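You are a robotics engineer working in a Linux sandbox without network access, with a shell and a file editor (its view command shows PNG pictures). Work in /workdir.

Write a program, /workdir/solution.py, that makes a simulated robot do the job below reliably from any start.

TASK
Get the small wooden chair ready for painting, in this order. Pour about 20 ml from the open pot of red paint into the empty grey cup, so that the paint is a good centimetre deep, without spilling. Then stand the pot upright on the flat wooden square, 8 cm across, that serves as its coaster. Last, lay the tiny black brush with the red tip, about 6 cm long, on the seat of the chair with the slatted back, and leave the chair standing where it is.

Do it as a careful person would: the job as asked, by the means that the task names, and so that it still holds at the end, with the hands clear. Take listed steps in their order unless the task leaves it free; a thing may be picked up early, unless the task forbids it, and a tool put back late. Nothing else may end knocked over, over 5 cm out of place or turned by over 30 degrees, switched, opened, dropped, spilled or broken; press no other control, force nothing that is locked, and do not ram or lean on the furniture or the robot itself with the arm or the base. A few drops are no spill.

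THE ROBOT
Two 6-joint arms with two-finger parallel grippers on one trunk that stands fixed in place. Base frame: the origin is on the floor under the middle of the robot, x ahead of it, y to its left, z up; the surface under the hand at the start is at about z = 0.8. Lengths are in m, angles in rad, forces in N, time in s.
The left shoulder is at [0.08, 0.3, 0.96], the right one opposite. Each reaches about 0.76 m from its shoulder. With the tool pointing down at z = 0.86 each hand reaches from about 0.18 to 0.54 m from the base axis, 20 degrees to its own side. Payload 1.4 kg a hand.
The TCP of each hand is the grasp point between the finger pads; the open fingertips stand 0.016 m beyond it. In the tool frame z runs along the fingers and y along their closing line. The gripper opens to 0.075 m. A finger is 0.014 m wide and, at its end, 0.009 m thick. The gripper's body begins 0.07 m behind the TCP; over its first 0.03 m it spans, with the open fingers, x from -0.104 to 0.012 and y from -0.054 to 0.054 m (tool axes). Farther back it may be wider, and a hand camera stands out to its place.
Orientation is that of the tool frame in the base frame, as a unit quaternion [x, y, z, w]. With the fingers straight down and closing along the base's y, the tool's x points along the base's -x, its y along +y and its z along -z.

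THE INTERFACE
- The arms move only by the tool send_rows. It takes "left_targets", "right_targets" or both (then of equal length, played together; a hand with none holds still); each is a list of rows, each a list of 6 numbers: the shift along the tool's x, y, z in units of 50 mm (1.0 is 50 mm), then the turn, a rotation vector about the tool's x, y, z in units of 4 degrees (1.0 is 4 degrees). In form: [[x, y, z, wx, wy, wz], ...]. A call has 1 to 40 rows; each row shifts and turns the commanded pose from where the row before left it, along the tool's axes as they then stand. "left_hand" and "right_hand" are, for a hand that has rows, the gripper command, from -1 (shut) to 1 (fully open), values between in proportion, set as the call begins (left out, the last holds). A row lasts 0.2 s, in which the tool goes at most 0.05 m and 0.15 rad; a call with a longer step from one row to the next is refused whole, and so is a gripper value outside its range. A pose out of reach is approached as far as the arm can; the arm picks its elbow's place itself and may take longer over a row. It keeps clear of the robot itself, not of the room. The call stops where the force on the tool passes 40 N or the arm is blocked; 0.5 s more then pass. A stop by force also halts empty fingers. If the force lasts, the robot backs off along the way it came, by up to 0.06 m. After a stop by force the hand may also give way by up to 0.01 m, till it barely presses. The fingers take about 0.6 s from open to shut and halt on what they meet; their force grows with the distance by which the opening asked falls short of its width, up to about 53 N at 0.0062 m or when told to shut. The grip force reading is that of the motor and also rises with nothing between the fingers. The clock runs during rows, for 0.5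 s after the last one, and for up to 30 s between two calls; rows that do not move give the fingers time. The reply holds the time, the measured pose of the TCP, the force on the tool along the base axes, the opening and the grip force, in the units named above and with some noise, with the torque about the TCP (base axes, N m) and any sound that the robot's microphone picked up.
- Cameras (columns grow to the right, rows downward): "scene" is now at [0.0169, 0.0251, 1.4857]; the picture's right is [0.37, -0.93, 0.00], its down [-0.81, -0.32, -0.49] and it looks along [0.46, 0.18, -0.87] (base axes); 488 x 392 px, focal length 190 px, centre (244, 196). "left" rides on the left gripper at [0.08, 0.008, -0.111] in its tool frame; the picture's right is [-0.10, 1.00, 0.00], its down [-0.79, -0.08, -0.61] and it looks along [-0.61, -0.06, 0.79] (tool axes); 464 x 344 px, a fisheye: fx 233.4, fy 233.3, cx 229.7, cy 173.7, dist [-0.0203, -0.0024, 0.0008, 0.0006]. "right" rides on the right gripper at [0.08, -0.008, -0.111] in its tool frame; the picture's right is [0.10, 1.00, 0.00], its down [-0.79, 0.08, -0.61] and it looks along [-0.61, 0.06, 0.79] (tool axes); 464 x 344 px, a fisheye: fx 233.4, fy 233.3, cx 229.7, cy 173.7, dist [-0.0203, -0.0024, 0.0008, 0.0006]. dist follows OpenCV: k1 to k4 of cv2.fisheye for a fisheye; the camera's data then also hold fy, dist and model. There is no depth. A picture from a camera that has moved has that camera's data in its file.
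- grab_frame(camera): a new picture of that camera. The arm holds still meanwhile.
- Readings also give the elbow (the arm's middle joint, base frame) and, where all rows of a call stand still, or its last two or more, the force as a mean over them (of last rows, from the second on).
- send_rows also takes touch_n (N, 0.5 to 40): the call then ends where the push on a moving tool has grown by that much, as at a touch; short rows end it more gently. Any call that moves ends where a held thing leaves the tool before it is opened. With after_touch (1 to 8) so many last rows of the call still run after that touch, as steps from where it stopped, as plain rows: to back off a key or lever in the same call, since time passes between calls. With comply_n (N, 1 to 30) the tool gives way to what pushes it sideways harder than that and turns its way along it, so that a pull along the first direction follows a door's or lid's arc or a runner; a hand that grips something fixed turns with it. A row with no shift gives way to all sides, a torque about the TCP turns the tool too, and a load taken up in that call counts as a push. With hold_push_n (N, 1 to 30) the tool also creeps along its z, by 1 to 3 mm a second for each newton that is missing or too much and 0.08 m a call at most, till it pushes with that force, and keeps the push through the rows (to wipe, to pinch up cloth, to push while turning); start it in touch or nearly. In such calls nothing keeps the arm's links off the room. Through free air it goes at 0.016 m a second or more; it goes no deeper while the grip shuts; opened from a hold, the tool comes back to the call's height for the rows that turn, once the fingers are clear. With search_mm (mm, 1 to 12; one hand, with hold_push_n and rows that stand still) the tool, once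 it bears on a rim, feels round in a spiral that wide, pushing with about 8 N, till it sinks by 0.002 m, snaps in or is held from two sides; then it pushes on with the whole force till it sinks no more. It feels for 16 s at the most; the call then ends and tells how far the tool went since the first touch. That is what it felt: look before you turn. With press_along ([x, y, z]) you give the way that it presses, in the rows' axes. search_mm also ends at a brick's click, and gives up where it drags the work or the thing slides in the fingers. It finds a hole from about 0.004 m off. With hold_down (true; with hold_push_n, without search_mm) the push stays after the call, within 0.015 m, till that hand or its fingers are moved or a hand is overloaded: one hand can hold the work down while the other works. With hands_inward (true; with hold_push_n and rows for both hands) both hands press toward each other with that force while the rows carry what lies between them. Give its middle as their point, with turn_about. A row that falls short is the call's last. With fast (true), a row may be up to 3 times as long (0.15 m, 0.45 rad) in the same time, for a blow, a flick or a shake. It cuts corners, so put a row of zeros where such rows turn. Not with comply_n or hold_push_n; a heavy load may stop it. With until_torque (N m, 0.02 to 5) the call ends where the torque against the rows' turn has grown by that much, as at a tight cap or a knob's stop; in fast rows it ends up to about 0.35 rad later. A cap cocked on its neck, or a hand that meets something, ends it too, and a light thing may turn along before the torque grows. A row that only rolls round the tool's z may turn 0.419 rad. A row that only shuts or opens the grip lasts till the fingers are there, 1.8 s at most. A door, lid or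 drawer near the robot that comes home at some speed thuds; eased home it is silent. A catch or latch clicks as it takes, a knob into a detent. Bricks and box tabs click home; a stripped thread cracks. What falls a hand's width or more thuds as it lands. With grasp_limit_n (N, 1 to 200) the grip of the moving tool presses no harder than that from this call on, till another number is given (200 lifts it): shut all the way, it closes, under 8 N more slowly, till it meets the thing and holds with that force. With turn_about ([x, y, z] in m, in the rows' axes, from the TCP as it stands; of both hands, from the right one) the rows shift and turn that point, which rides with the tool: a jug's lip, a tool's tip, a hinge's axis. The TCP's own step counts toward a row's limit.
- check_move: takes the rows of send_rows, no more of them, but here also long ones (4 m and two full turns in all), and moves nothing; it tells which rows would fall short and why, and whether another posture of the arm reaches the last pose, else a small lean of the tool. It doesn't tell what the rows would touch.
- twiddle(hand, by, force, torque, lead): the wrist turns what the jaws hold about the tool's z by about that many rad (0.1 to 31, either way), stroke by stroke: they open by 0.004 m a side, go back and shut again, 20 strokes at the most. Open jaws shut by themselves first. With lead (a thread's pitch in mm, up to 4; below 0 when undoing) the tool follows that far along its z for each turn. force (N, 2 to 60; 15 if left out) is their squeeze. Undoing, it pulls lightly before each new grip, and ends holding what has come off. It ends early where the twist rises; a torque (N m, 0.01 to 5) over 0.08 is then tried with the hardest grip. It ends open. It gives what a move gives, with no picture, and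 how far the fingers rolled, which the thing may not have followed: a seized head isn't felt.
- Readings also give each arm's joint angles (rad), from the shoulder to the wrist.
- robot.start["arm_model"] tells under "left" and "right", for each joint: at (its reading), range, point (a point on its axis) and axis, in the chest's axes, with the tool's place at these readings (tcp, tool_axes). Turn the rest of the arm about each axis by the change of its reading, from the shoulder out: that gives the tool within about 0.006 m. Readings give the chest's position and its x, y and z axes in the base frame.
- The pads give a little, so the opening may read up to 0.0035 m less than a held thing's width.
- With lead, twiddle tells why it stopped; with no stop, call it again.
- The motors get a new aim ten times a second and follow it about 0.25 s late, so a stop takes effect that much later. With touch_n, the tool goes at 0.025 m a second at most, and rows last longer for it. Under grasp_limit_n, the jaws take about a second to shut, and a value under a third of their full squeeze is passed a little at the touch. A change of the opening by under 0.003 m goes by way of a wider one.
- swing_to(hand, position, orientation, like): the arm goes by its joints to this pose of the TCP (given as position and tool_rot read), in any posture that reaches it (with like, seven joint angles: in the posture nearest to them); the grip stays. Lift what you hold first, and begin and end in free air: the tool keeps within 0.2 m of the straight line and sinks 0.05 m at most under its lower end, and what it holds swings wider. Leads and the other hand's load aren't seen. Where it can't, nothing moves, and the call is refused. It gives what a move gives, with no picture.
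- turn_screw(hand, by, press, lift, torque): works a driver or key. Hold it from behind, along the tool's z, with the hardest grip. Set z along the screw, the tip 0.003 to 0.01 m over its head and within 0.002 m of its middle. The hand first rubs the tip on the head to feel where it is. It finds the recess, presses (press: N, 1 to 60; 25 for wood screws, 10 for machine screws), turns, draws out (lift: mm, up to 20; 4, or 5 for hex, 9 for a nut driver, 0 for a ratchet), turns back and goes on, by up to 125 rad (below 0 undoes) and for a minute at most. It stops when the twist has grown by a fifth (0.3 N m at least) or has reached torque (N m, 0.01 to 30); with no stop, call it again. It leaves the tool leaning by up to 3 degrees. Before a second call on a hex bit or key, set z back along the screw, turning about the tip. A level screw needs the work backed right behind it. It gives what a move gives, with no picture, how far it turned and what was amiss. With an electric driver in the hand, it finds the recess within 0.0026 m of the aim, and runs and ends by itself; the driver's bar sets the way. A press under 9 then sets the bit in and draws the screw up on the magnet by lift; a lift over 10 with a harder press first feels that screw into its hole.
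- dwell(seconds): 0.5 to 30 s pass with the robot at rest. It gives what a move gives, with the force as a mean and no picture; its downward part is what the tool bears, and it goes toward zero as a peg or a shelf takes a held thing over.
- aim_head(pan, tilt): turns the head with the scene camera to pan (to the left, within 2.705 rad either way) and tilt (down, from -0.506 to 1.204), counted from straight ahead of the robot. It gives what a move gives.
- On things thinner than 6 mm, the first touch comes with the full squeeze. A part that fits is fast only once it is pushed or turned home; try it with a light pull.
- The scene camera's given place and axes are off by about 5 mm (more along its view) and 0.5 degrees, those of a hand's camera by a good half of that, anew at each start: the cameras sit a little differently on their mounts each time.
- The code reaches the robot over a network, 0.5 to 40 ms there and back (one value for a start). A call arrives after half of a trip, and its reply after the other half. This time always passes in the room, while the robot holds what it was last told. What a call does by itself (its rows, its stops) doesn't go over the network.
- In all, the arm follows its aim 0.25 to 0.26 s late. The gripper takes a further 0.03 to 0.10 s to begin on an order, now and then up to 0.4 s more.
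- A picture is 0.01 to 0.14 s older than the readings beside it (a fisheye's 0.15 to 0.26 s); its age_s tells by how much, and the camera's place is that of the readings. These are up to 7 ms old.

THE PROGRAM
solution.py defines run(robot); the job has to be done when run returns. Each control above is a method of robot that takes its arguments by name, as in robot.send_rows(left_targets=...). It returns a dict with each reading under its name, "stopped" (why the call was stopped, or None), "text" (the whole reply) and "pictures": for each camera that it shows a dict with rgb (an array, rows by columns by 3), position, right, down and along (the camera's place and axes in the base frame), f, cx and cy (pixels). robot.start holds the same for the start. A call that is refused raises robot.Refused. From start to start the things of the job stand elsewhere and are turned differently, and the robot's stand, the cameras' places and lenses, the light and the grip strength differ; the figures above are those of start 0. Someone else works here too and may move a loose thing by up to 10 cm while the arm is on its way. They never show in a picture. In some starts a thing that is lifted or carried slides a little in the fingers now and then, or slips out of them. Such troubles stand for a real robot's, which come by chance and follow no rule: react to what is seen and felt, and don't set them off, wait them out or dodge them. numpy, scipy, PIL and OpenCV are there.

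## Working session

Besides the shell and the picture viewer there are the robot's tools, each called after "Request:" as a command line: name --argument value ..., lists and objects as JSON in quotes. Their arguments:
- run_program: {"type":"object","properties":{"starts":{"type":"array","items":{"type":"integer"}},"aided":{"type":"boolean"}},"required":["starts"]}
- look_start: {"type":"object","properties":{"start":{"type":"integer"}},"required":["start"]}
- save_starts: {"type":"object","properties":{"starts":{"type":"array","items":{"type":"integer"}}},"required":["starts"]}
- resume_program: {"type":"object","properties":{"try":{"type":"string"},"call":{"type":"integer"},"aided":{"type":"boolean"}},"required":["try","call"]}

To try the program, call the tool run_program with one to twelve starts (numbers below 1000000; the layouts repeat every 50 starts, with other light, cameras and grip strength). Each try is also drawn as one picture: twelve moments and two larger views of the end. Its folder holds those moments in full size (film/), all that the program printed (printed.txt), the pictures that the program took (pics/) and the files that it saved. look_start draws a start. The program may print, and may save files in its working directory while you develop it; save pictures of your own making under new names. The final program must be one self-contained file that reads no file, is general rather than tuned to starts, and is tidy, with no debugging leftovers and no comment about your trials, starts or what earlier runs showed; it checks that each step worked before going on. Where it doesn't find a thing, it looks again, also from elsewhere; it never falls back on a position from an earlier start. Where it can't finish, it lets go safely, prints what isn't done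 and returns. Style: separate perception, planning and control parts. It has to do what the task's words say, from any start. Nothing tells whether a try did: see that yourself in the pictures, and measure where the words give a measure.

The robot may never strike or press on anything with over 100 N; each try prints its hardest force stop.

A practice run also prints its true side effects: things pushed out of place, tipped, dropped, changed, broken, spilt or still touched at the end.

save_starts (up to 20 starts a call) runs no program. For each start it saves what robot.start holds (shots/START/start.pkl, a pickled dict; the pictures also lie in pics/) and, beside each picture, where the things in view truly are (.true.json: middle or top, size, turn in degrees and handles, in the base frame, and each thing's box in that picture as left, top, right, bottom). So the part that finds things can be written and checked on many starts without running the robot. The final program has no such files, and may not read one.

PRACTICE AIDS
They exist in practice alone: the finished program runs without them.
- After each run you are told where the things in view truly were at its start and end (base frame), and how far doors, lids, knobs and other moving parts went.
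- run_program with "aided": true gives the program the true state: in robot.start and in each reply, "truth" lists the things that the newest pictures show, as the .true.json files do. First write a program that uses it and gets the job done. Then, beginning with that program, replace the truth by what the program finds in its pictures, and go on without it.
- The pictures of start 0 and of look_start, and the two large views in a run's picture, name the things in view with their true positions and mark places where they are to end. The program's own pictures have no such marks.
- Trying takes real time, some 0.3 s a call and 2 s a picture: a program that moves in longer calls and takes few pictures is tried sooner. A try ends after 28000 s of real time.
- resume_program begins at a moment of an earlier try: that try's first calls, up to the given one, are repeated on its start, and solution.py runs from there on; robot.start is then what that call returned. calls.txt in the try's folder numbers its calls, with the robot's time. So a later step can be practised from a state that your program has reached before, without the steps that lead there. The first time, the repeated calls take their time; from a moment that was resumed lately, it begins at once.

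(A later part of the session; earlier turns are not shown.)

View /workdir/pics/a.png

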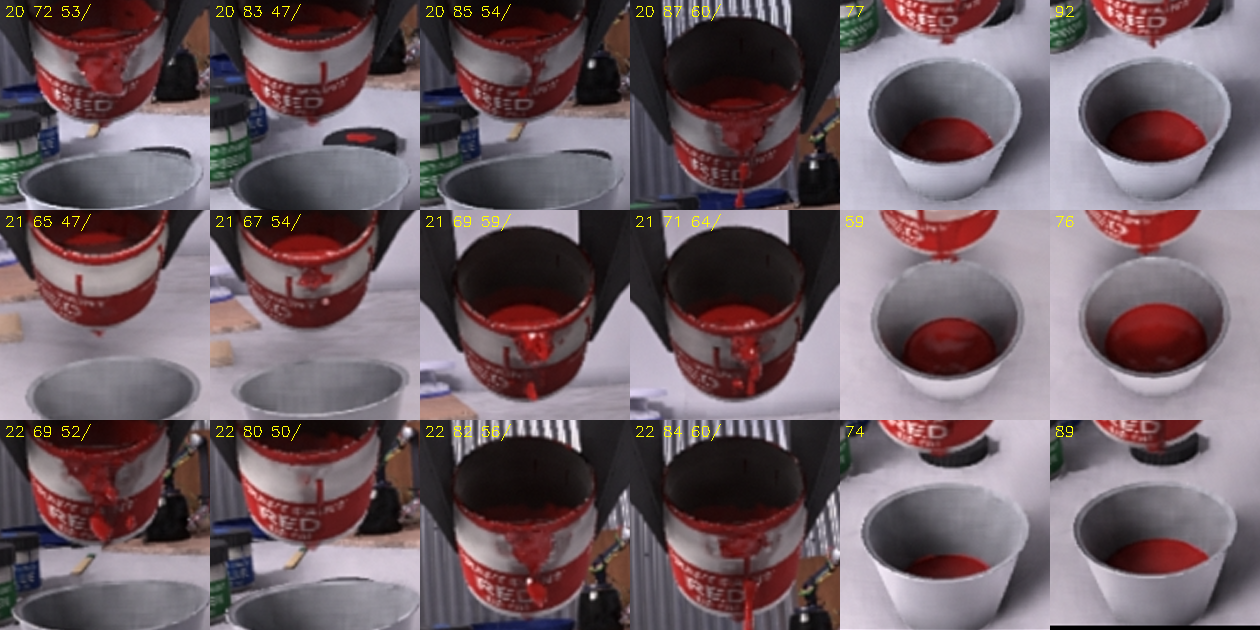

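```bash
cd /workdir; cat src/e_task.py
```

```text
# ======================================================================================
# The job: looking, fetching, pouring and putting down, each checked before the next
# ======================================================================================

HEAD_AIMS = ((0.1, 0.62), (0.15, 0.93), (-0.4, 0.7), (0.6, 0.7))
SEARCH_SPOTS = ((0.5, 0.14), (0.5, -0.08), (0.48, 0.36), (0.66, 0.22), (0.66, 0.0), (0.45, -0.28), (0.64, -0.22))
MARGINS_AND_FLARES = ((0.045, 0.4), (0.033, 0.4), (0.033, 0.25), (0.02, 0.25), (0.02, 0.12), (0.008, 0.12))
SQUEEZE = {POT: 30.0, BRUSH: 20.0}
TOUCH_LAG, RELEASE_LIFT = {POT: 0.006, BRUSH: 0.0042}, {POT: -0.002, BRUSH: 0.001}
HELD_OPENING = {POT: (0.040, 0.052), BRUSH: (0.0012, 0.008)}
WANTED_ML, LEAST_ML, TRIES = 20.0, 15.0, 8
MOST_OFF_COASTER, MOST_OFF_SEAT = (0.014, 0.018, 0.022), 0.024


def reachable(side, tool, give):
    """The tool's pose, leaning a little if the reach needs it; the arm may fall short by `give`."""
    tool = standoff(side, tool, 0.0, rad(8))
    if reach_slack(side, tool, give) < 0.0:
        raise Trouble(f"the {side} arm cannot reach so far")
    return tool


class Job:
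    def __init__(self, robot):
        self.robot = robot
        self.arms = {side: Arm(robot, side) for side in SIDES}
        self.scene = Scene()
        self.planner = Planner(self.scene)
        self.aim = None
        self.missed_at_last_look = dict.fromkeys(THINGS, 0)
        self.most_tilt, self.surplus = FIRST_DROP_TILT, 0.0

    # ---- looking ---------------------------------------------------------------------

    def head_picture(self, aim):
        if aim != self.aim:
            self.robot.aim_head(pan=aim[0], tilt=aim[1])
            self.aim = aim
        screens = sum((arm_obstacle(arm.side, arm.joints, arm.opening, arm.load)
                       for arm in self.arms.values()), NO_BALLS)
        return Picture(self.robot.grab_frame(camera="scene")["pictures"]["scene"], screens)

    def hand_picture(self, arm):
        screens = hand_screens(arm.pose, arm.opening)
        return Picture(self.robot.grab_frame(camera=arm.side)["pictures"][arm.side], screens)

    def missing(self, things=THINGS):
        held = [arm.grip.thing for arm in self.arms.values() if arm.grip]
        return [thing for thing in things if thing not in self.scene.poses and thing not in held]

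    def look_down(self, things, spot, radius):
        """Seeks things with a free hand's camera from above a spot of the table."""
        rating, tool, arm = max(((*self.planner.vantage(arm.side, spot), arm) for arm in self.arms.values()
                                 if not arm.grip), key=lambda option: option[0])
        if rating > 0.05:
            self.travel(arm, tool)
            picture = self.hand_picture(arm)
            self.park()
            self.scene.seek(picture, things, spot, radius)

    def inspect(self, thing):
        """Checks from right above what has been taken for a thing from afar."""
        self.look_down([thing], self.scene.poses.pop(thing).pos[:2], 0.08)
        if thing not in self.scene.poses:
            self.scene.doubt(thing)

    def look_round(self, needed):
        """Seeks with the head; returns a picture of the table with no arm in it, if it took one."""
        overview = None
        for aim in HEAD_AIMS[:1] + HEAD_AIMS:
            picture = self.head_picture(aim)
            if aim == HEAD_AIMS[0]:
                self.scene.follow(picture)
            if all(arm.parked for arm in self.arms.values()):
                overview, sought = overview or picture, self.missing()
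                self.scene.seek(picture, sought)
                if CHAIR in sought and CHAIR in self.scene.poses:
                    note("scene", self.scene.poses)
                    self.inspect(CHAIR)
            if not self.missing(needed):
                break
            self.park()
        return overview

    def survey(self, *needed):
        """Brings the scene up to date, looking again and from elsewhere for the needed things."""
        needed += (CHAIR,)
        overview = self.look_round(needed)
        for spot in SEARCH_SPOTS:
            sought = self.missing(needed)
            if not sought:
                break
            self.look_down(sought, spot, 0.16)
            for thing in sought:
                if thing in self.scene.poses and norm(self.scene.poses[thing].pos[:2] - spot) > 0.1:
                    self.inspect(thing)
        note("scene", self.scene.poses)
        if overview:
            self.scene.map_ground(overview)
        if self.missing(needed):
            self.scene.doubted.clear()
            self.withdraw()
            raise Trouble(f"the {self.missing(needed)[0].name} is nowhere to be seen")

    def sight(self, arm, thing, expected, reach, picture, turns=(0.0,), least_visible=0.0):
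        """The thing's pose as this arm's readings would have it, or None if it is not there."""
        shift = expected.pos - self.scene.poses[thing].pos
        others = {other: pose.shifted(shift) for other, pose in self.scene.poses.items()
                  if other is not thing and pose.pos[2] > self.scene.poses[thing].pos[2] - 0.004}
        sighting = track(picture.behind(body_balls(others) + arm.held), thing, expected, reach, FROM_HAND, turns)
        note("sight", thing, expected, sighting, arm)
        return sighting.pose if sighting and sighting.visible > least_visible else None

    def recognise(self, arm, thing, picture):
        """The first close look at a thing: it must be the right one, and stand as was planned for."""
        planned = self.scene.poses[thing]
        seen = self.sight(arm, thing, planned, 0.04, picture, SMALL_TURNS[:len(thing.yaws)], 0.5)
        if seen is None or norm(seen.pos - planned.pos) > 0.05:
            return None
        return seen if thing is not CUP or has_colours(picture, CUP, seen.pos, close_cup_colours) else None

    def place_neighbours(self, arm, landmark, picture):
        """Places the tall things beside a landmark by the look that has just placed that."""
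        correction = self.scene.corrections[landmark][arm.side]
        for thing, planned in list(self.scene.poses.items()):
            if thing in (POT, CUP, CHAIR) and 0.0 < norm(planned.pos - self.scene.poses[landmark].pos) < 0.18:
                seen = self.sight(arm, thing, correction @ planned, 0.026, picture, least_visible=0.65)
                if seen and norm(seen.pos - correction.point(planned.pos)) < 0.035:
                    middle = (correction.inverse() @ seen).point(thing.middle)
                    self.scene.place(thing, Pose(vector(*middle[:2], planned.pos[2]), correction.rot.T @ seen.rot))

    def check_hold(self, arm, picture=None):
        """Checks that the fingers hold their thing, and measures how the pot lies in them."""
        grip = arm.grip
        low, high = HELD_OPENING[grip.thing]
        if not low < arm.opening < high:
            arm.grip = None
            raise Trouble(f"the {grip.thing.name} is not in the hand")
        if grip.thing is POT:
            sighting = track(picture or self.hand_picture(arm), POT, arm.pose @ grip.hold, 0.012, IN_HAND)
            note("hold", grip.thing, arm.pose @ grip.hold, sighting, arm)
            if sighting:
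                grip.hold = arm.pose.inverse() @ sighting.pose

    # ---- moving ----------------------------------------------------------------------

    def travel(self, arm, goal, pace=None):
        """Takes the hand to a pose in free air, with as much room as can be had."""
        goal = forward(arm.side, nearest_joints(arm.side, goal))
        space = CarrySpace(arm.side, arm.grip.hold) if arm.holds_pot else JointSpace(arm.side)
        checker = self.planner.checker(arm.side, arm.opening, arm.load)
        checker.obstacles += [arm_obstacle(other.side, other.joints, other.opening)
                              for other in self.arms.values() if other is not arm]
        for margin, flare in MARGINS_AND_FLARES:
            path = plan_path(space, checker, arm.pose, goal, margin, flare, arm.offset)
            if path is not None:
                room = checker.clearance(path, arm.offset)
                note("travel", margin * 1000, flare * 10, room[0] * 1000, room.min() * 1000, room[-1] * 1000)
                return arm.follow(path, np.clip(0.003 + 0.55 * room, GENTLE, pace or (CARRY if arm.grip else BRISK)))
        raise Trouble(f"there is no free way for the {arm.side} arm")

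    def park(self):
        """Takes both arms out of the head camera's view, with what they hold."""
        for arm in self.arms.values():
            if not arm.parked:
                height = min(arm.pose.pos[2] + 0.06 if CHAIR in self.scene.poses else 1.03, 1.03)
                spare = rad(30) - (arm.pose @ arm.grip.hold).tilt if arm.holds_pot else rad(50)
                arm.follow(plan_rise(arm.side, arm.pose, height, max(spare, 0.0)), CARRY if arm.grip else BRISK)
                self.travel(arm, parked_pose(arm.side, np.pi - arm.grip.hold.tilt) if arm.holds_pot
                            else parked_pose(arm.side))
                arm.offset = np.zeros(3)

    def withdraw(self):
        """Leaves what the hands hold at a bare place and parks both arms."""
        for arm in self.arms.values():
            if arm.grip:
                if CHAIR not in self.scene.poses:
                    self.park()
                self.put_on_table(arm, self.planner.setting_aside(arm.grip, arm.pose))
        self.park()

    def correct(self, arm, landmark, first=False, needed=True):
        """Looks at a thing and notes the correction from planned poses to this arm's readings."""
        planned, corrections = self.scene.poses[landmark], self.scene.corrections[landmark]
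        picture = self.hand_picture(arm)
        if arm.grip:
            self.check_hold(arm, picture)
        if first:
            seen = self.recognise(arm, landmark, picture)
        else:
            seen = self.sight(arm, landmark, corrections[arm.side] @ planned, 0.012, picture)
        if seen is None and not needed:
            return corrections[arm.side]
        if seen is None:
            (self.scene.doubt if first else self.scene.forget)(landmark)
            self.scene.seek(picture.behind(arm.held), [landmark], planned.pos[:2], 0.14)
            raise Trouble(f"the {landmark.name} is not where it was expected")
        corrections[arm.side] = seen @ planned.inverse()
        arm.offset = arm.pose.pos - corrections[arm.side].inverse().point(arm.pose.pos)
        if first:
            self.place_neighbours(arm, landmark, picture)
        return corrections[arm.side]

    def home_in(self, grip, landmark, plan, last, lean=3.5):
        """Nears the pose that the plan chooses at a thing to within `last`, looking three times,
        and plans anew after the first look. Returns the pose and its correction. Where the last
        look has failed twice after good ones, the view from there is poor and may be done without."""
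        def above(distance):
            return standoff(arm.side, correction @ grip.tool(pose), distance, lean * max(distance, 0.03))

        def choose(like=None):
            rating, chosen = plan(grip, like)
            note("plan", rating)
            if rating == 0.0:
                raise Trouble(f"the {arm.side} arm cannot reach the {landmark.name} like this")
            return chosen

        arm = self.arms[grip.side]
        pose = choose()
        for _ in range(3):
            self.travel(arm, self.planner.lookout(arm.side, arm.opening, arm.load, grip.tool(pose), lean * FAR))
            correction = self.correct(arm, landmark, first=True)
            earlier, pose = pose, choose(pose)
            if turn_between(earlier, pose) < rad(20):
                break
        self.travel(arm, above(NEAR), CARRY)
        correction = self.correct(arm, landmark)
        arm.line(above(last), GENTLE)
        needed = self.missed_at_last_look[landmark] < 2
        self.missed_at_last_look[landmark] += 1
        correction = self.correct(arm, landmark, needed=needed)
        self.missed_at_last_look[landmark] = 0
        return pose, correction

    def back_off(self, arm, distance):
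        arm.line(standoff(arm.side, arm.pose, distance, 3.5 * distance), CARRY)

    # ---- handling --------------------------------------------------------------------

    def pick(self, grip):
        arm, thing = self.arms[grip.side], grip.thing
        arm.set_opening(OPENINGS[thing])
        pose, correction = self.home_in(grip, thing, self.planner.picking, 0.014)
        pose = correction @ pose
        goal = reachable(arm.side, grip.tool(pose), 0.002)
        if thing is BRUSH:
            arm.line(goal.shifted(0.006 * UP), GENTLE, 0.0015)
            if not arm.lower_until_touch(goal, 0.012, TOUCH_LAG[BRUSH]):
                raise Trouble("the fingers did not meet the table")
            arm.ease(-0.0025)
        else:
            arm.line(goal, GENTLE, 0.002)
        arm.squeeze(SQUEEZE[thing])
        hold = arm.pose.inverse() @ pose if thing is POT else grip.hold
        arm.grip = replace(grip, hold=Pose(hold.pos * [1, 0, 1], grip.hold.rot), liking=1.0)
        self.scene.forget(thing)
        arm.line(arm.pose.shifted(0.012 * UP), GENTLE)
        self.back_off(arm, 0.04)
        self.check_hold(arm)

    def put_down(self, arm, pose, correction, doubt):
        """Sets the held thing down by feel, from as much above as its height is in doubt.
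        Returns the pose in which it is then seen, and the picture that shows it."""
        grip = arm.grip
        goal = reachable(arm.side, grip.tool(correction @ pose), 0.005)
        arm.line(goal.shifted(doubt * UP), GENTLE, 0.0015)
        if not arm.lower_until_touch(goal, doubt + 0.008, TOUCH_LAG[grip.thing]):
            raise Trouble(f"the {grip.thing.name} met nothing to rest on")
        note("touch", (arm.pose.pos - goal.pos) * 1000)
        left_at = arm.pose @ grip.hold
        arm.ease(RELEASE_LIFT[grip.thing])
        note("eased", (arm.pose.pos - goal.pos) * 1000)
        arm.let_go(min(OPENINGS[grip.thing], arm.opening + 0.014 if grip.thing is BRUSH else 1.0))
        self.scene.place(grip.thing, pose)
        self.back_off(arm, NEAR)
        expected = Pose(left_at.pos, correction.rot @ yawed(pose.yaw))
        picture = self.hand_picture(arm)
        seen = self.sight(arm, grip.thing, expected, 0.016, picture)
        self.back_off(arm, FAR - NEAR)
        if seen is None:
            self.scene.forget(grip.thing)
            raise Trouble(f"the {grip.thing.name} is not where it was put down")
        return seen, picture

    def put_on_table(self, arm, pose):
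        self.travel(arm, standoff(arm.side, arm.grip.tool(pose), 0.07, 0.25))
        self.put_down(arm, pose, Pose(np.zeros(3)), 0.024)

    def put_on(self, thing, support, plan):
        """Fetches a thing and puts it on another; returns how far from that one's middle it ends."""
        arm = self.fetch(thing, plan, support)
        pose, correction = self.home_in(arm.grip, support, plan, 0.02)
        seen, picture = self.put_down(arm, pose, correction, 0.007)
        planned = correction.inverse() @ seen
        self.scene.place(thing, Pose(vector(*planned.pos[:2], pose.pos[2]), planned.rot))
        expected = correction @ self.scene.poses[support]
        under = self.sight(arm, support, expected, 0.016, picture) or expected
        self.park()
        note("on seat" if thing is BRUSH else "on coaster", under.inverse().point(seen.pos) * 1000)
        return under.inverse().point(seen.pos)[:2]

    def fetch(self, thing, use, needed):
        """Gets the thing into a hand in a grip that suits its use; returns that arm."""
        for _ in range(3):
            self.survey(thing, needed)
            held = next((arm.grip for arm in self.arms.values() if arm.grip), None)
            grip, stopover = self.planner.fetching(thing, use, held)
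            if grip is None:
                self.park()
                for doubtful in [needed] if held else [needed, thing]:
                    self.inspect(doubtful)
                raise Trouble(f"there is no way to bring the {thing.name} to the {needed.name}")
            note("fetch", grip, stopover)
            arm = self.arms[grip.side]
            if not held:
                self.pick(grip)
            if stopover is None:
                return arm
            self.put_on_table(arm, stopover)
            self.withdraw()
        raise Trouble(f"no grip on the {thing.name} suits its use")

    @property
    def poured(self):
        """Millilitres in the cup: what the pot cannot hold at its greatest tilt so far, plus
        what the paint's depth has shown to be in there beyond that."""
        return pot_capacity(FIRST_DROP_TILT) - pot_capacity(self.most_tilt) + self.surplus

    def tip(self, arm, cup, azimuth, goal):
        """Tips the pot over the cup, in stages between which both are sighted anew.
        While no paint runs, the pot may stay a little short of its place."""
        tilt = angle_between((arm.pose @ arm.grip.hold).axis(2), cup.axis(2))
        for stage in [*np.arange(max(tilt + rad(6), rad(35)), goal - rad(1.5), rad(6)), goal]:
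            tilts = np.linspace(tilt, stage, 12)[1:]
            tools = arm.grip.tool(pouring_pose(arm.grip, cup, azimuth, tilts))
            reached = reach_slack(arm.side, tools, np.interp(tilts, rad([32, 38]), [RESTING_GIVE, 0.0])) > 0.001
            arm.follow(nearest_joints(arm.side, tools)[reached], TIPPING if stage > rad(38) else GENTLE)
            picture = self.hand_picture(arm)
            self.check_hold(arm, picture)
            if angle_between(picture.camera.pos - cup.point(CUP.middle), cup.axis(2)) < rad(76):
                cup = blend(cup, self.sight(arm, CUP, cup, 0.01, picture) or cup, 0.5)
            tilt = angle_between((arm.pose @ arm.grip.hold).axis(2), cup.axis(2))
            self.most_tilt = max(self.most_tilt, tilt)
            note("tilt", np.degrees([stage, tilt]))
        return cup

    def gauge(self, arm, cup, reach):
        """Checks the amount poured against the paint's depth; False where that is hidden.
        The depth is the rougher measure, so a small difference counts only in part."""
        picture = self.hand_picture(arm)
        cup = self.sight(arm, CUP, cup, reach, picture)
        depth = cup and paint_depth(picture.behind(arm.held), cup)
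        if depth is not None:
            self.surplus = 0.0
            difference = millilitres(depth) - self.poured
            self.surplus = difference - np.clip(0.65 * difference, -3.5, 3.5)
        note("depth", np.degrees(self.most_tilt), self.poured, depth and millilitres(depth))
        return depth is not None

    # ---- the three steps -------------------------------------------------------------

    def pour(self):
        arm = self.fetch(POT, self.planner.pouring, CUP)
        resting, correction = self.home_in(arm.grip, CUP, self.planner.pouring, 0.0, lean=0.0)
        cup, gauged = correction @ self.scene.poses[CUP], False
        self.scene.tests[CUP] = used_cup_colours
        for _ in range(4):
            if self.poured > WANTED_ML - 1.5 or self.most_tilt > FULLEST_TILT:
                break
            more = min(WANTED_ML - self.poured, 0.65 * WANTED_ML)
            goal = min(tilt_for_more(self.most_tilt, more), FULLEST_TILT + rad(3))
            try:
                cup = self.tip(arm, cup, resting.yaw, goal)
                arm.wait(5.0)
            finally:
                if arm.grip:
                    cup = self.tip(arm, cup, resting.yaw, resting.tilt)
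            arm.wait(4.0)
            gauged = self.gauge(arm, cup, 0.008)
        arm.wait(20.0)
        arm.line(standoff(arm.side, arm.pose, NEAR, 0.0), GENTLE)
        rating, beside = self.planner.looking_into_cup(arm.grip, resting)
        if not gauged and rating > 0.0:
            self.travel(arm, correction @ arm.grip.tool(beside))
            self.gauge(arm, cup, 0.02)
        if self.poured < LEAST_ML and self.most_tilt < FULLEST_TILT:
            raise Trouble("there is too little paint in the cup")

    def stand_pot(self):
        self.survey(POT, COASTER)
        if self.scene.off_coaster() < 0.01:
            return
        for allowed in MOST_OFF_COASTER:
            if norm(self.put_on(POT, COASTER, self.planner.standing_on_coaster)) < allowed:
                return
        raise Trouble("the pot stands over the coaster's edge")

    def lay_brush(self):
        if np.abs(self.put_on(BRUSH, CHAIR, self.planner.laying_on_seat)).max() > MOST_OFF_SEAT:
            raise Trouble("the brush lies at the seat's edge")

    def recover(self):
        """Backs away from whatever went wrong."""
        for arm in self.arms.values():
            if arm.grip and arm.opening < HELD_OPENING[arm.grip.thing][0]:
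                arm.grip = None
            if not arm.parked:
                with contextlib.suppress(Trouble):
                    self.back_off(arm, NEAR)

    def carry_out(self, step):
        """Tries a step till it has worked or the tries are used up."""
        for _ in range(TRIES):
            try:
                if not any(arm.grip for arm in self.arms.values()):
                    self.withdraw()
                step()
                return True
            except Trouble as trouble:
                print(f"Trying again: {trouble}.")
                self.recover()
        return False


def run(robot):
    job = Job(robot)
    steps = [(job.pour, "pouring the paint"), (job.stand_pot, "standing the pot on its coaster"),
             (job.lay_brush, "laying the brush on the chair")]
    while steps and job.carry_out(steps[0][0]):
        print(f"Done: {steps.pop(0)[1]}.")
    job.carry_out(job.withdraw)
    if steps:
        print("Not done: " + "; ".join(name for _, name in steps) + ".")
```

```bash
cd /workdir; cat src/c2_plans.py; cat src/b3_scene.py
```

```text
FAR, NEAR = 0.10, 0.045
OPENINGS = {POT: FULL_OPENING, BRUSH: 0.024}
ALL_ROUND = rad(np.arange(-180, 180, 6))
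POUR_HEIGHT, LOWEST_CAMERA, RESTING_GIVE = 0.013, 0.04, 0.012
FIRST_DROP_TILT, FULLEST_TILT = rad(41), rad(64)


@dataclass
class Grip:
    """A way of holding a thing: `hold` is its pose in the tool's frame."""
    side: str
    thing: Thing
    hold: Pose
    liking: float = 1.0

    @property
    def load(self):
        return np.column_stack([self.hold.points(self.thing.body[:, :3]), self.thing.body[:, 3]])

    def tool(self, pose):
        return pose @ self.hold.inverse()


def pot_grips(side):
    """From above for pouring, or pitched forward, higher up and less deep, for a long reach."""
    for pitch in (5, 10, 15, 20, 25, 30, 36, 44, 50, 56):
        height, depth = (np.interp(pitch, [20, 56], ends) for ends in ([0.030, 0.034], [0.0, 0.008]))
        tool = Pose(height * UP, tool_rotation(0.0, rad(pitch))) @ Pose(-depth * UP)
        yield Grip(side, POT, tool.inverse())


def brush_grips(side):
    """Across the handle, with the fingertips on the table; best with both equally low."""
    for end, pitch, lean in itertools.product(rad([0, 180]), rad(np.arange(-20, 51, 10)), rad([0, -7, 7])):
        tips = Pose(vector(np.mean(BRUSH_HANDLE), 0.0, 0.005 * abs(np.sin(pitch))),
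                    turn([lean, 0.0, 0.0]) @ tool_rotation(end, pitch))
        liking = np.exp(-(lean / 0.2) ** 2 - (pitch / 1.3) ** 2)
        yield Grip(side, BRUSH, (tips @ Pose(-FINGERTIP * UP)).inverse(), liking)


def standoff(side, tools, distance, most_lean):
    """The tools drawn back along their fingers, leaning outward as far as the reach needs it."""
    leans = np.linspace(0.0, most_lean, 5).reshape((-1,) + (1,) * tools.pos.ndim)
    rot = turn(leans * np.cross(heading(inverse(side, tools)[..., 0]), UP)) @ tools.rot
    poses = Pose(tools.pos - distance * rot[..., 2], rot)
    worth = np.minimum(reach_slack(side, poses), 0.008 + 0.15 * distance) - 1e-3 * leans[..., 0]
    return poses[(np.argmax(worth, axis=0), *np.indices(worth.shape[1:]))]


def pouring_pose(grip, cup, azimuth, tilt):
    """The pot, tipped back over the cup. Paint runs from its lip down its wall, so both the
    lip and the edge of the foot below it are kept over the cup's mouth. The pot is held
    higher while nothing runs, and where the hand's camera would come near the table."""
    height = CUP_HEIGHT + POUR_HEIGHT + np.interp(tilt, [rad(30), FIRST_DROP_TILT], [0.012, 0.0])
    pot = Pose(vector(POT_HEIGHT * np.sin(tilt) / 2, 0.0, height), pitched(tilt))
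    pot = pot @ Pose(vector(POT_RADIUS, 0.0, 0.0))
    lift = np.maximum(LOWEST_CAMERA - grip.tool(pot).point(CAMERA_IN_TOOL)[..., 2:], 0.0)
    return Pose(cup.pos, align(UP, cup.axis(2)) @ yawed(azimuth)) @ pot.shifted(lift * UP)


def pot_capacity(tilt):
    """Millilitres that the pot can hold at a tilt."""
    radius, height = POT_INSIDE
    across = np.linspace(-1.0, 1.0, 201)
    depths = np.maximum(height - radius * (across + 1) * np.tan(tilt)[..., None], 0.0)
    return 4e6 * radius ** 2 * np.mean(np.sqrt(1 - across ** 2) * depths, axis=-1)


def tilt_for_more(tilt, amount):
    """The tilt at which so many more millilitres have left the pot than at the given one."""
    tilts = rad(np.arange(80.0, 20.0, -1.0))
    return np.interp(pot_capacity(tilt) - amount, pot_capacity(tilts), tilts)


def thing_obstacles(thing, pose):
    """The shapes of a thing; the first is the one on which something may be set down."""
    if thing is CHAIR:
        return chair_obstacles(pose)
    if thing is COASTER:
        return [Block(pose, COASTER_HALF + (COASTER_HEIGHT,))]
    if thing is BRUSH:
        return [Block(pose, (BRUSH_HALF, BRUSH_RADIUS, 2 * BRUSH_RADIUS))]
    radius, height = (POT_RADIUS, POT_HEIGHT) if thing is POT else (CUP_RADIUS, CUP_HEIGHT)
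    return [Post(pose.pos, radius, height + pose.pos[2] - TABLE_Z)]


class Planner:
    """Chooses grips, places and paths in a scene; every choice is rated from 0 to 1.
    A choice that is made again with `like`, the earlier pose, keeps near that if it can."""

    def __init__(self, scene):
        self.scene = scene

    def checker(self, side, opening, load=NO_LOAD, without=None, support=None, landmark=None):
        """`support` is TableTop or the thing that the load is to come near."""
        obstacles, supports = ROBOT_STAND + [WORKSPACE_EDGE], []
        (supports if support else obstacles).append(TableTop)
        if CHAIR not in self.scene.poses:
            obstacles.append(self.scene.chair_range)
        for thing, pose in self.scene.poses.items():
            if thing is not without:
                top, *others = thing_obstacles(thing, pose)
                (supports if thing is support else obstacles).append(top)
                obstacles += others
        correction = self.scene.corrections[landmark].get(side) if landmark else None
        return Checker(side, obstacles, supports, self.scene.ground, opening, load, correction)

    def vantage(self, side, spot):
        """The best rating and tool pose for a look down at a spot of the table."""
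        azimuths, pitches = grid(ALL_ROUND, rad([0, 10, 20, 30, 40]))
        rot = tool_rotation(azimuths, pitches)
        tools = Pose(on_table(*spot).pos + 0.25 * rot[..., 2] / rot[..., 2:, 2], rot)
        return best_of(tools, self.checker(side, FULL_OPENING).rate(tools) * np.cos(pitches) ** 3)

    def lookout(self, side, opening, load, tool, lean):
        """A pose well behind the tool's for the first close look. Till then the hand's place
        among the things is in doubt by centimetres, so it needs much room."""
        backs, asides, ups = grid([0.0, 0.03, 0.06], [0.0, -0.03, 0.03, -0.06, 0.06], [0.0, 0.02, 0.04])
        tools = Pose(tool.pos + asides[:, None] * tool.axis(1) + ups[:, None] * UP, np.tile(tool.rot, (len(ups), 1, 1)))
        tools = standoff(side, tools, FAR, lean) @ Pose(-backs[:, None] * UP)
        liking = np.exp(-(backs + np.abs(asides) + ups) / 0.6)
        return best_of(tools, liking * self.checker(side, opening, load).rate(tools, 0.03))[1]

    def rate_setting(self, grip, poses, support=TableTop, landmark=None):
        """How well the hand can take or leave its thing at each of the poses."""
        checker = self.checker(grip.side, OPENINGS[grip.thing], grip.load, grip.thing, support, landmark)
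        tools = grip.tool(poses)
        rating = checker.rate(tools)
        checker.correction = None
        for distance in (NEAR, FAR):
            usable = np.flatnonzero(rating)
            if len(usable):
                above = standoff(grip.side, tools[usable], distance, 3.5 * distance)
                rating[usable] = np.minimum(rating[usable], np.sqrt(checker.rate(above)))
        return rating

    def picking(self, grip, like=None):
        """The rating of the best way to take the thing where it stands, and its pose for that.
        The brush may be taken a little askew and to one side, since the closing fingers right it."""
        pose = self.scene.poses[grip.thing]
        if grip.thing is POT:
            turns, asides, liking = ALL_ROUND, 0.0 * ALL_ROUND, grip.liking
        else:
            turns, asides = grid(rad([0, -8, 8, -16, 16, -24, 24]), [0.0, -0.005, 0.005])
            liking = grip.liking * np.exp(-(turns / 0.6) ** 2 - (asides / 0.009) ** 2)
        poses = pose @ Pose(vector(0.0, asides, 0.0), yawed(turns))
        support = COASTER if grip.thing is POT else CHAIR if pose.pos[2] > TABLE_Z + 0.03 else TableTop
        return best_of(poses, liking * self.rate_setting(grip, poses, support, grip.thing), like)

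    def pouring(self, grip, like=None):
        """The best rating for pouring, and the pose in which the pot rests over the cup."""
        azimuths, rests = grid(ALL_ROUND, rad([18, 25, 32]))
        cup = self.scene.poses[CUP]
        checker = self.checker(grip.side, 2 * POT_RADIUS, grip.load, POT, CUP, CUP)
        poses = pouring_pose(grip, cup, azimuths, rests)
        resting = grip.tool(poses)
        stages = [standoff(grip.side, resting, FAR, 0.0)]
        stages += [grip.tool(pouring_pose(grip, cup, azimuths, tilt + 0 * rests))
                   for tilt in (FIRST_DROP_TILT, FULLEST_TILT)]
        ratings = [checker.rate(resting, give=RESTING_GIVE)] + [checker.rate(stage) for stage in stages]
        flatness = np.maximum([rad(150) - resting.tilt, rad(105) - stages[-1].tilt], 0.0)
        liking = np.exp(-(flatness[0] / 0.7) ** 2 - (flatness[1] / 0.45) ** 2)
        return best_of(poses, liking * np.min(ratings, axis=0), like)

    def looking_into_cup(self, grip, like):
        """A pose of the pot beside the cup from which the hand's camera sees the paint in there."""
        azimuths, pitches, distances = grid(ALL_ROUND, rad([20, 30, 40]), [0.16, 0.2, 0.24, 0.28])
        eyes = self.scene.poses[CUP].pos + distances[:, None] * unit(1.15 * UP - heading(azimuths))
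        tools = Pose(eyes + CUP_HEIGHT * UP, tool_rotation(azimuths, pitches)) @ Pose(-CAMERA_IN_TOOL)
        checker = self.checker(grip.side, 2 * POT_RADIUS, grip.load, landmark=CUP)
        return best_of(tools @ grip.hold, checker.rate(tools) * np.exp(-distances / 0.3), like)

    def standing_on_coaster(self, grip, like=None):
        """The pot creeps away from the arm as it is set down, so the aim is a little short."""
        coaster = self.scene.poses[COASTER]
        yaws, leans, short = grid(ALL_ROUND, rad([0, 5, 10]), [0.003, 0.007])
        places = coaster.point(COASTER_HEIGHT * UP) - short[:, None] * heading(yaws)
        poses = Pose(places + POT_RADIUS * np.sin(leans)[:, None] * UP, yawed(yaws) @ pitched(leans))
        liking = np.exp(-(leans / 0.15) ** 2 - ((short - 0.003) / 0.0065) ** 2)
        return best_of(poses, liking * self.rate_setting(grip, poses, COASTER, COASTER), like)

    def laying_on_seat(self, grip, like=None):
        """The brush may lie any way round, and the hand may lean about it."""
        yaws, leans, ahead = grid(ALL_ROUND[::2], rad(np.arange(-30, 31, 10)), [0.004, 0.012])
        closing = grip.hold.inverse().axis(1)
        rolls = leans - np.arctan(closing[2] / closing[1])
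        poses = self.scene.poses[CHAIR] @ Pose(vector(ahead, 0.0, SEAT_HEIGHT + BRUSH_RADIUS),
                                               yawed(yaws) @ turn(vector(rolls, 0.0, 0.0)))
        poses = poses @ Pose(-BRUSH.middle)
        liking = np.exp(-(leans / 0.6) ** 2 - (ahead / 0.03) ** 2)
        return best_of(poses, liking * self.rate_setting(grip, poses, CHAIR, CHAIR), like)

    def stopover(self, thing, takers, users):
        """A bare place at which one of the rated grips can leave the thing for one of the others:
        its rating, the first grip and the thing's pose there."""
        places = self.scene.ground.bare_places(0.045)
        places = places[np.random.default_rng(0).permutation(len(places))[:90]]
        index, yaws = grid(np.arange(len(places)), ALL_ROUND[::2])
        poses = Pose(places[index], yawed(yaws))
        leave, take = (np.array([rating * grip.liking * self.rate_setting(grip, poses) for rating, grip in rated])
                       for rated in (takers, users))
        take = take.max(axis=0)
        if thing is POT:
            take = take.reshape(len(places), -1).max(axis=1)[index]
        origin = self.scene.poses.get(thing, self.scene.poses.get(CUP, poses[0])).pos
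        rating = leave * take * np.exp(-norm(poses.pos - origin) / 2.0)
        first, best = np.unravel_index(np.argmax(rating), rating.shape)
        return rating[first, best], takers[first][1], poses[best]

    def setting_aside(self, grip, tool):
        """A pose at a bare place, near the hand if it can be, at which to leave its thing."""
        places = self.scene.ground.bare_places(0.04)
        index, yaws = grid(np.arange(len(places)), ALL_ROUND[::3])
        poses = Pose(places[index], yawed(yaws))
        return best_of(poses, self.rate_setting(grip, poses) * np.exp(-norm(poses.pos - tool.pos) / 0.5))[1]

    def fetching(self, thing, use, held=None):
        """The grip in which to take a thing for a use and, where no one grip serves well
        enough for both, the pose at which it is to be set down and taken anew; else None."""
        grips = [grip for side in SIDES for grip in (pot_grips if thing is POT else brush_grips)(side)]
        takers = [(1.0, held)] if held else best_rated([(self.picking(grip)[0], grip) for grip in grips], 16)
        rating, grip = max(((taking * use(grip)[0], grip) for taking, grip in takers),
                           key=lambda rated: rated[0], default=(0.0, None))
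        if rating < 0.4 and takers:
            level = [grip for grip in grips if grip.liking > 0.7 and grip.hold.rot[1, 1] > 0.999]
            users = best_rated([(use(grip)[0], grip) for grip in level], 4)
            relayed, first, pose = self.stopover(thing, takers[:4], users) if users else (0.0, None, None)
            if 0.7 * relayed > rating:
                return first, pose
        return grip if rating > 0.0 else None, None


def best_of(poses, ratings, like=None):
    nearness = 1.0 if like is None else 1.0 + np.exp(-(turn_between(like, poses) / 0.6) ** 2)
    best = np.argmax(ratings * nearness)
    return ratings[best], poses[best]


def best_rated(rated, count):
    return sorted((pair for pair in rated if pair[0] > 0), key=lambda pair: -pair[0])[:count]


class Scene:
    """Where the things stand that are in no hand, and what else is on the table.

    `marks` are the sightings by which the head found things. `corrections` holds, for each
    thing and arm, how that arm's readings were seen to err beside the thing. `chair_range`
    is the space to keep out of while the chair's place is not known.
    """

    def __init__(self):
        self.poses, self.marks = {}, {}
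        self.corrections = {thing: {} for thing in THINGS}
        self.tests = {thing: thing.colours for thing in THINGS}
        self.doubted = []
        self.ground = None
        self.chair_range = Block(on_table(0.62, 0.0), (0.3, 1.0, CHAIR_HEIGHT + 0.01))

    def place(self, thing, pose):
        self.poses[thing] = Pose(pose.pos, yawed(pose.yaw))
        self.corrections[thing] = {}

    def forget(self, thing):
        self.corrections[thing] = {}
        self.marks.pop(thing, None)
        self.poses.pop(thing, None)

    def doubt(self, thing):
        """Forgets a thing that a closer look did not find, and trusts the head's sighting less."""
        if thing in self.marks:
            self.doubted.append((thing, self.marks[thing].pose))
        self.forget(thing)

    def follow(self, picture):
        """Follows the things in the head's picture, and forgets those that have left their places."""
        for thing, pose in list(self.poses.items()):
            view, mark = picture.behind(body_balls(self.poses, without=[thing])), self.marks.get(thing)
            if mark is None:
                sighting = track(view, thing, pose, 0.024, ON_TABLE)
                if sighting and sighting.visible > 0.9:
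                    self.marks[thing] = sighting
                    self.place(thing, Pose(vector(*sighting.pose.pos[:2], pose.pos[2]), pose.rot))
                continue
            sighting = fit(view, thing, mark.pose, ON_TABLE, reaches=(3, 2, 2))
            shift = (sighting.pose.pos - mark.pose.pos) * [1, 1, 0]
            covered = thing is COASTER and self.off_coaster() < COASTER_HALF[0]
            if sighting.visible > 0.7 and sighting.score < 0.55 * mark.score and not covered:
                self.forget(thing)
            elif sighting.visible > 0.6 and sighting.score > 0.75 * mark.score and norm(shift) > 0.004:
                mark.pose = sighting.pose
                self.place(thing, pose.shifted(shift))

    def credit(self, thing, pose):
        """How likely a place is: things for the job are within reach, and not where they were missed."""
        doubts = sum(thing is other and norm(place.pos - pose.pos) < 0.02 for other, place in self.doubted)
        distance = min(norm((pose.pos - shoulder_axis(side))[:2]) for side in SIDES)
        return 0.6 ** doubts * np.interp(distance, [0.66, 0.78], [1.0, 0.6])

    def options(self, picture, thing, spot, radius):
        """The sightings that may be the thing, best first. One on which hand and head agree counts more."""
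        if not picture.from_hand:
            found = [replace(s, score=s.score * self.credit(thing, s.pose))
                     for s in candidates(picture, thing, self.tests[thing])]
        elif thing is CHAIR and thing in self.marks:
            agreed = best_near(picture, thing, self.marks[thing].pose, 0.04, FROM_HAND, SMALL_TURNS)
            found = [replace(agreed, score=1.15 * agreed.score)]
            if agreed.merit < 0.5:
                found += close_candidates(picture, thing, spot, radius)
        else:
            found = close_candidates(picture, thing, spot, radius)
        found = [s for s in found if s.merit > thing.least_scores[picture.from_hand]]
        return sorted(found, key=lambda sighting: -sighting.merit)

    def seek(self, picture, things, spot=None, radius=None):
        """Looks for the things: with the head all over the table, with a hand round a spot. The hand
        is surer of what a thing is and of how it is turned, the head of its place among the others."""
        options = {thing: self.options(picture, thing, spot, radius) for thing in things}
        eye = picture.camera.pos
        for thing, sighting in assign(eye, options, list(self.poses.items())).items():
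            if not picture.from_hand:
                self.marks[thing] = sighting
            elif thing in self.marks and norm(self.marks[thing].pose.pos - sighting.pose.pos) > 0.06:
                self.doubt(thing)
            self.place(thing, on_table(*self.marks.get(thing, sighting).pose.pos[:2], sighting.pose.yaw))
            if thing is CHAIR and picture.from_hand:
                self.chair_range = Post(sighting.pose.pos, 0.18, CHAIR_HEIGHT + 0.01)
        if POT in things and self.off_coaster() < COASTER_HALF[0]:
            ray = eye - self.poses[POT].pos
            self.place(POT, self.poses[POT].shifted(COASTER_HEIGHT * ray / ray[2]))

    def off_coaster(self):
        """How far the pot stands from the coaster's middle."""
        if POT not in self.poses or COASTER not in self.poses:
            return np.inf
        return norm((self.poses[POT].pos - self.poses[COASTER].pos)[:2])

    def map_ground(self, picture):
        self.ground = Ground(picture, body_balls(self.poses, margin=0.012))
```

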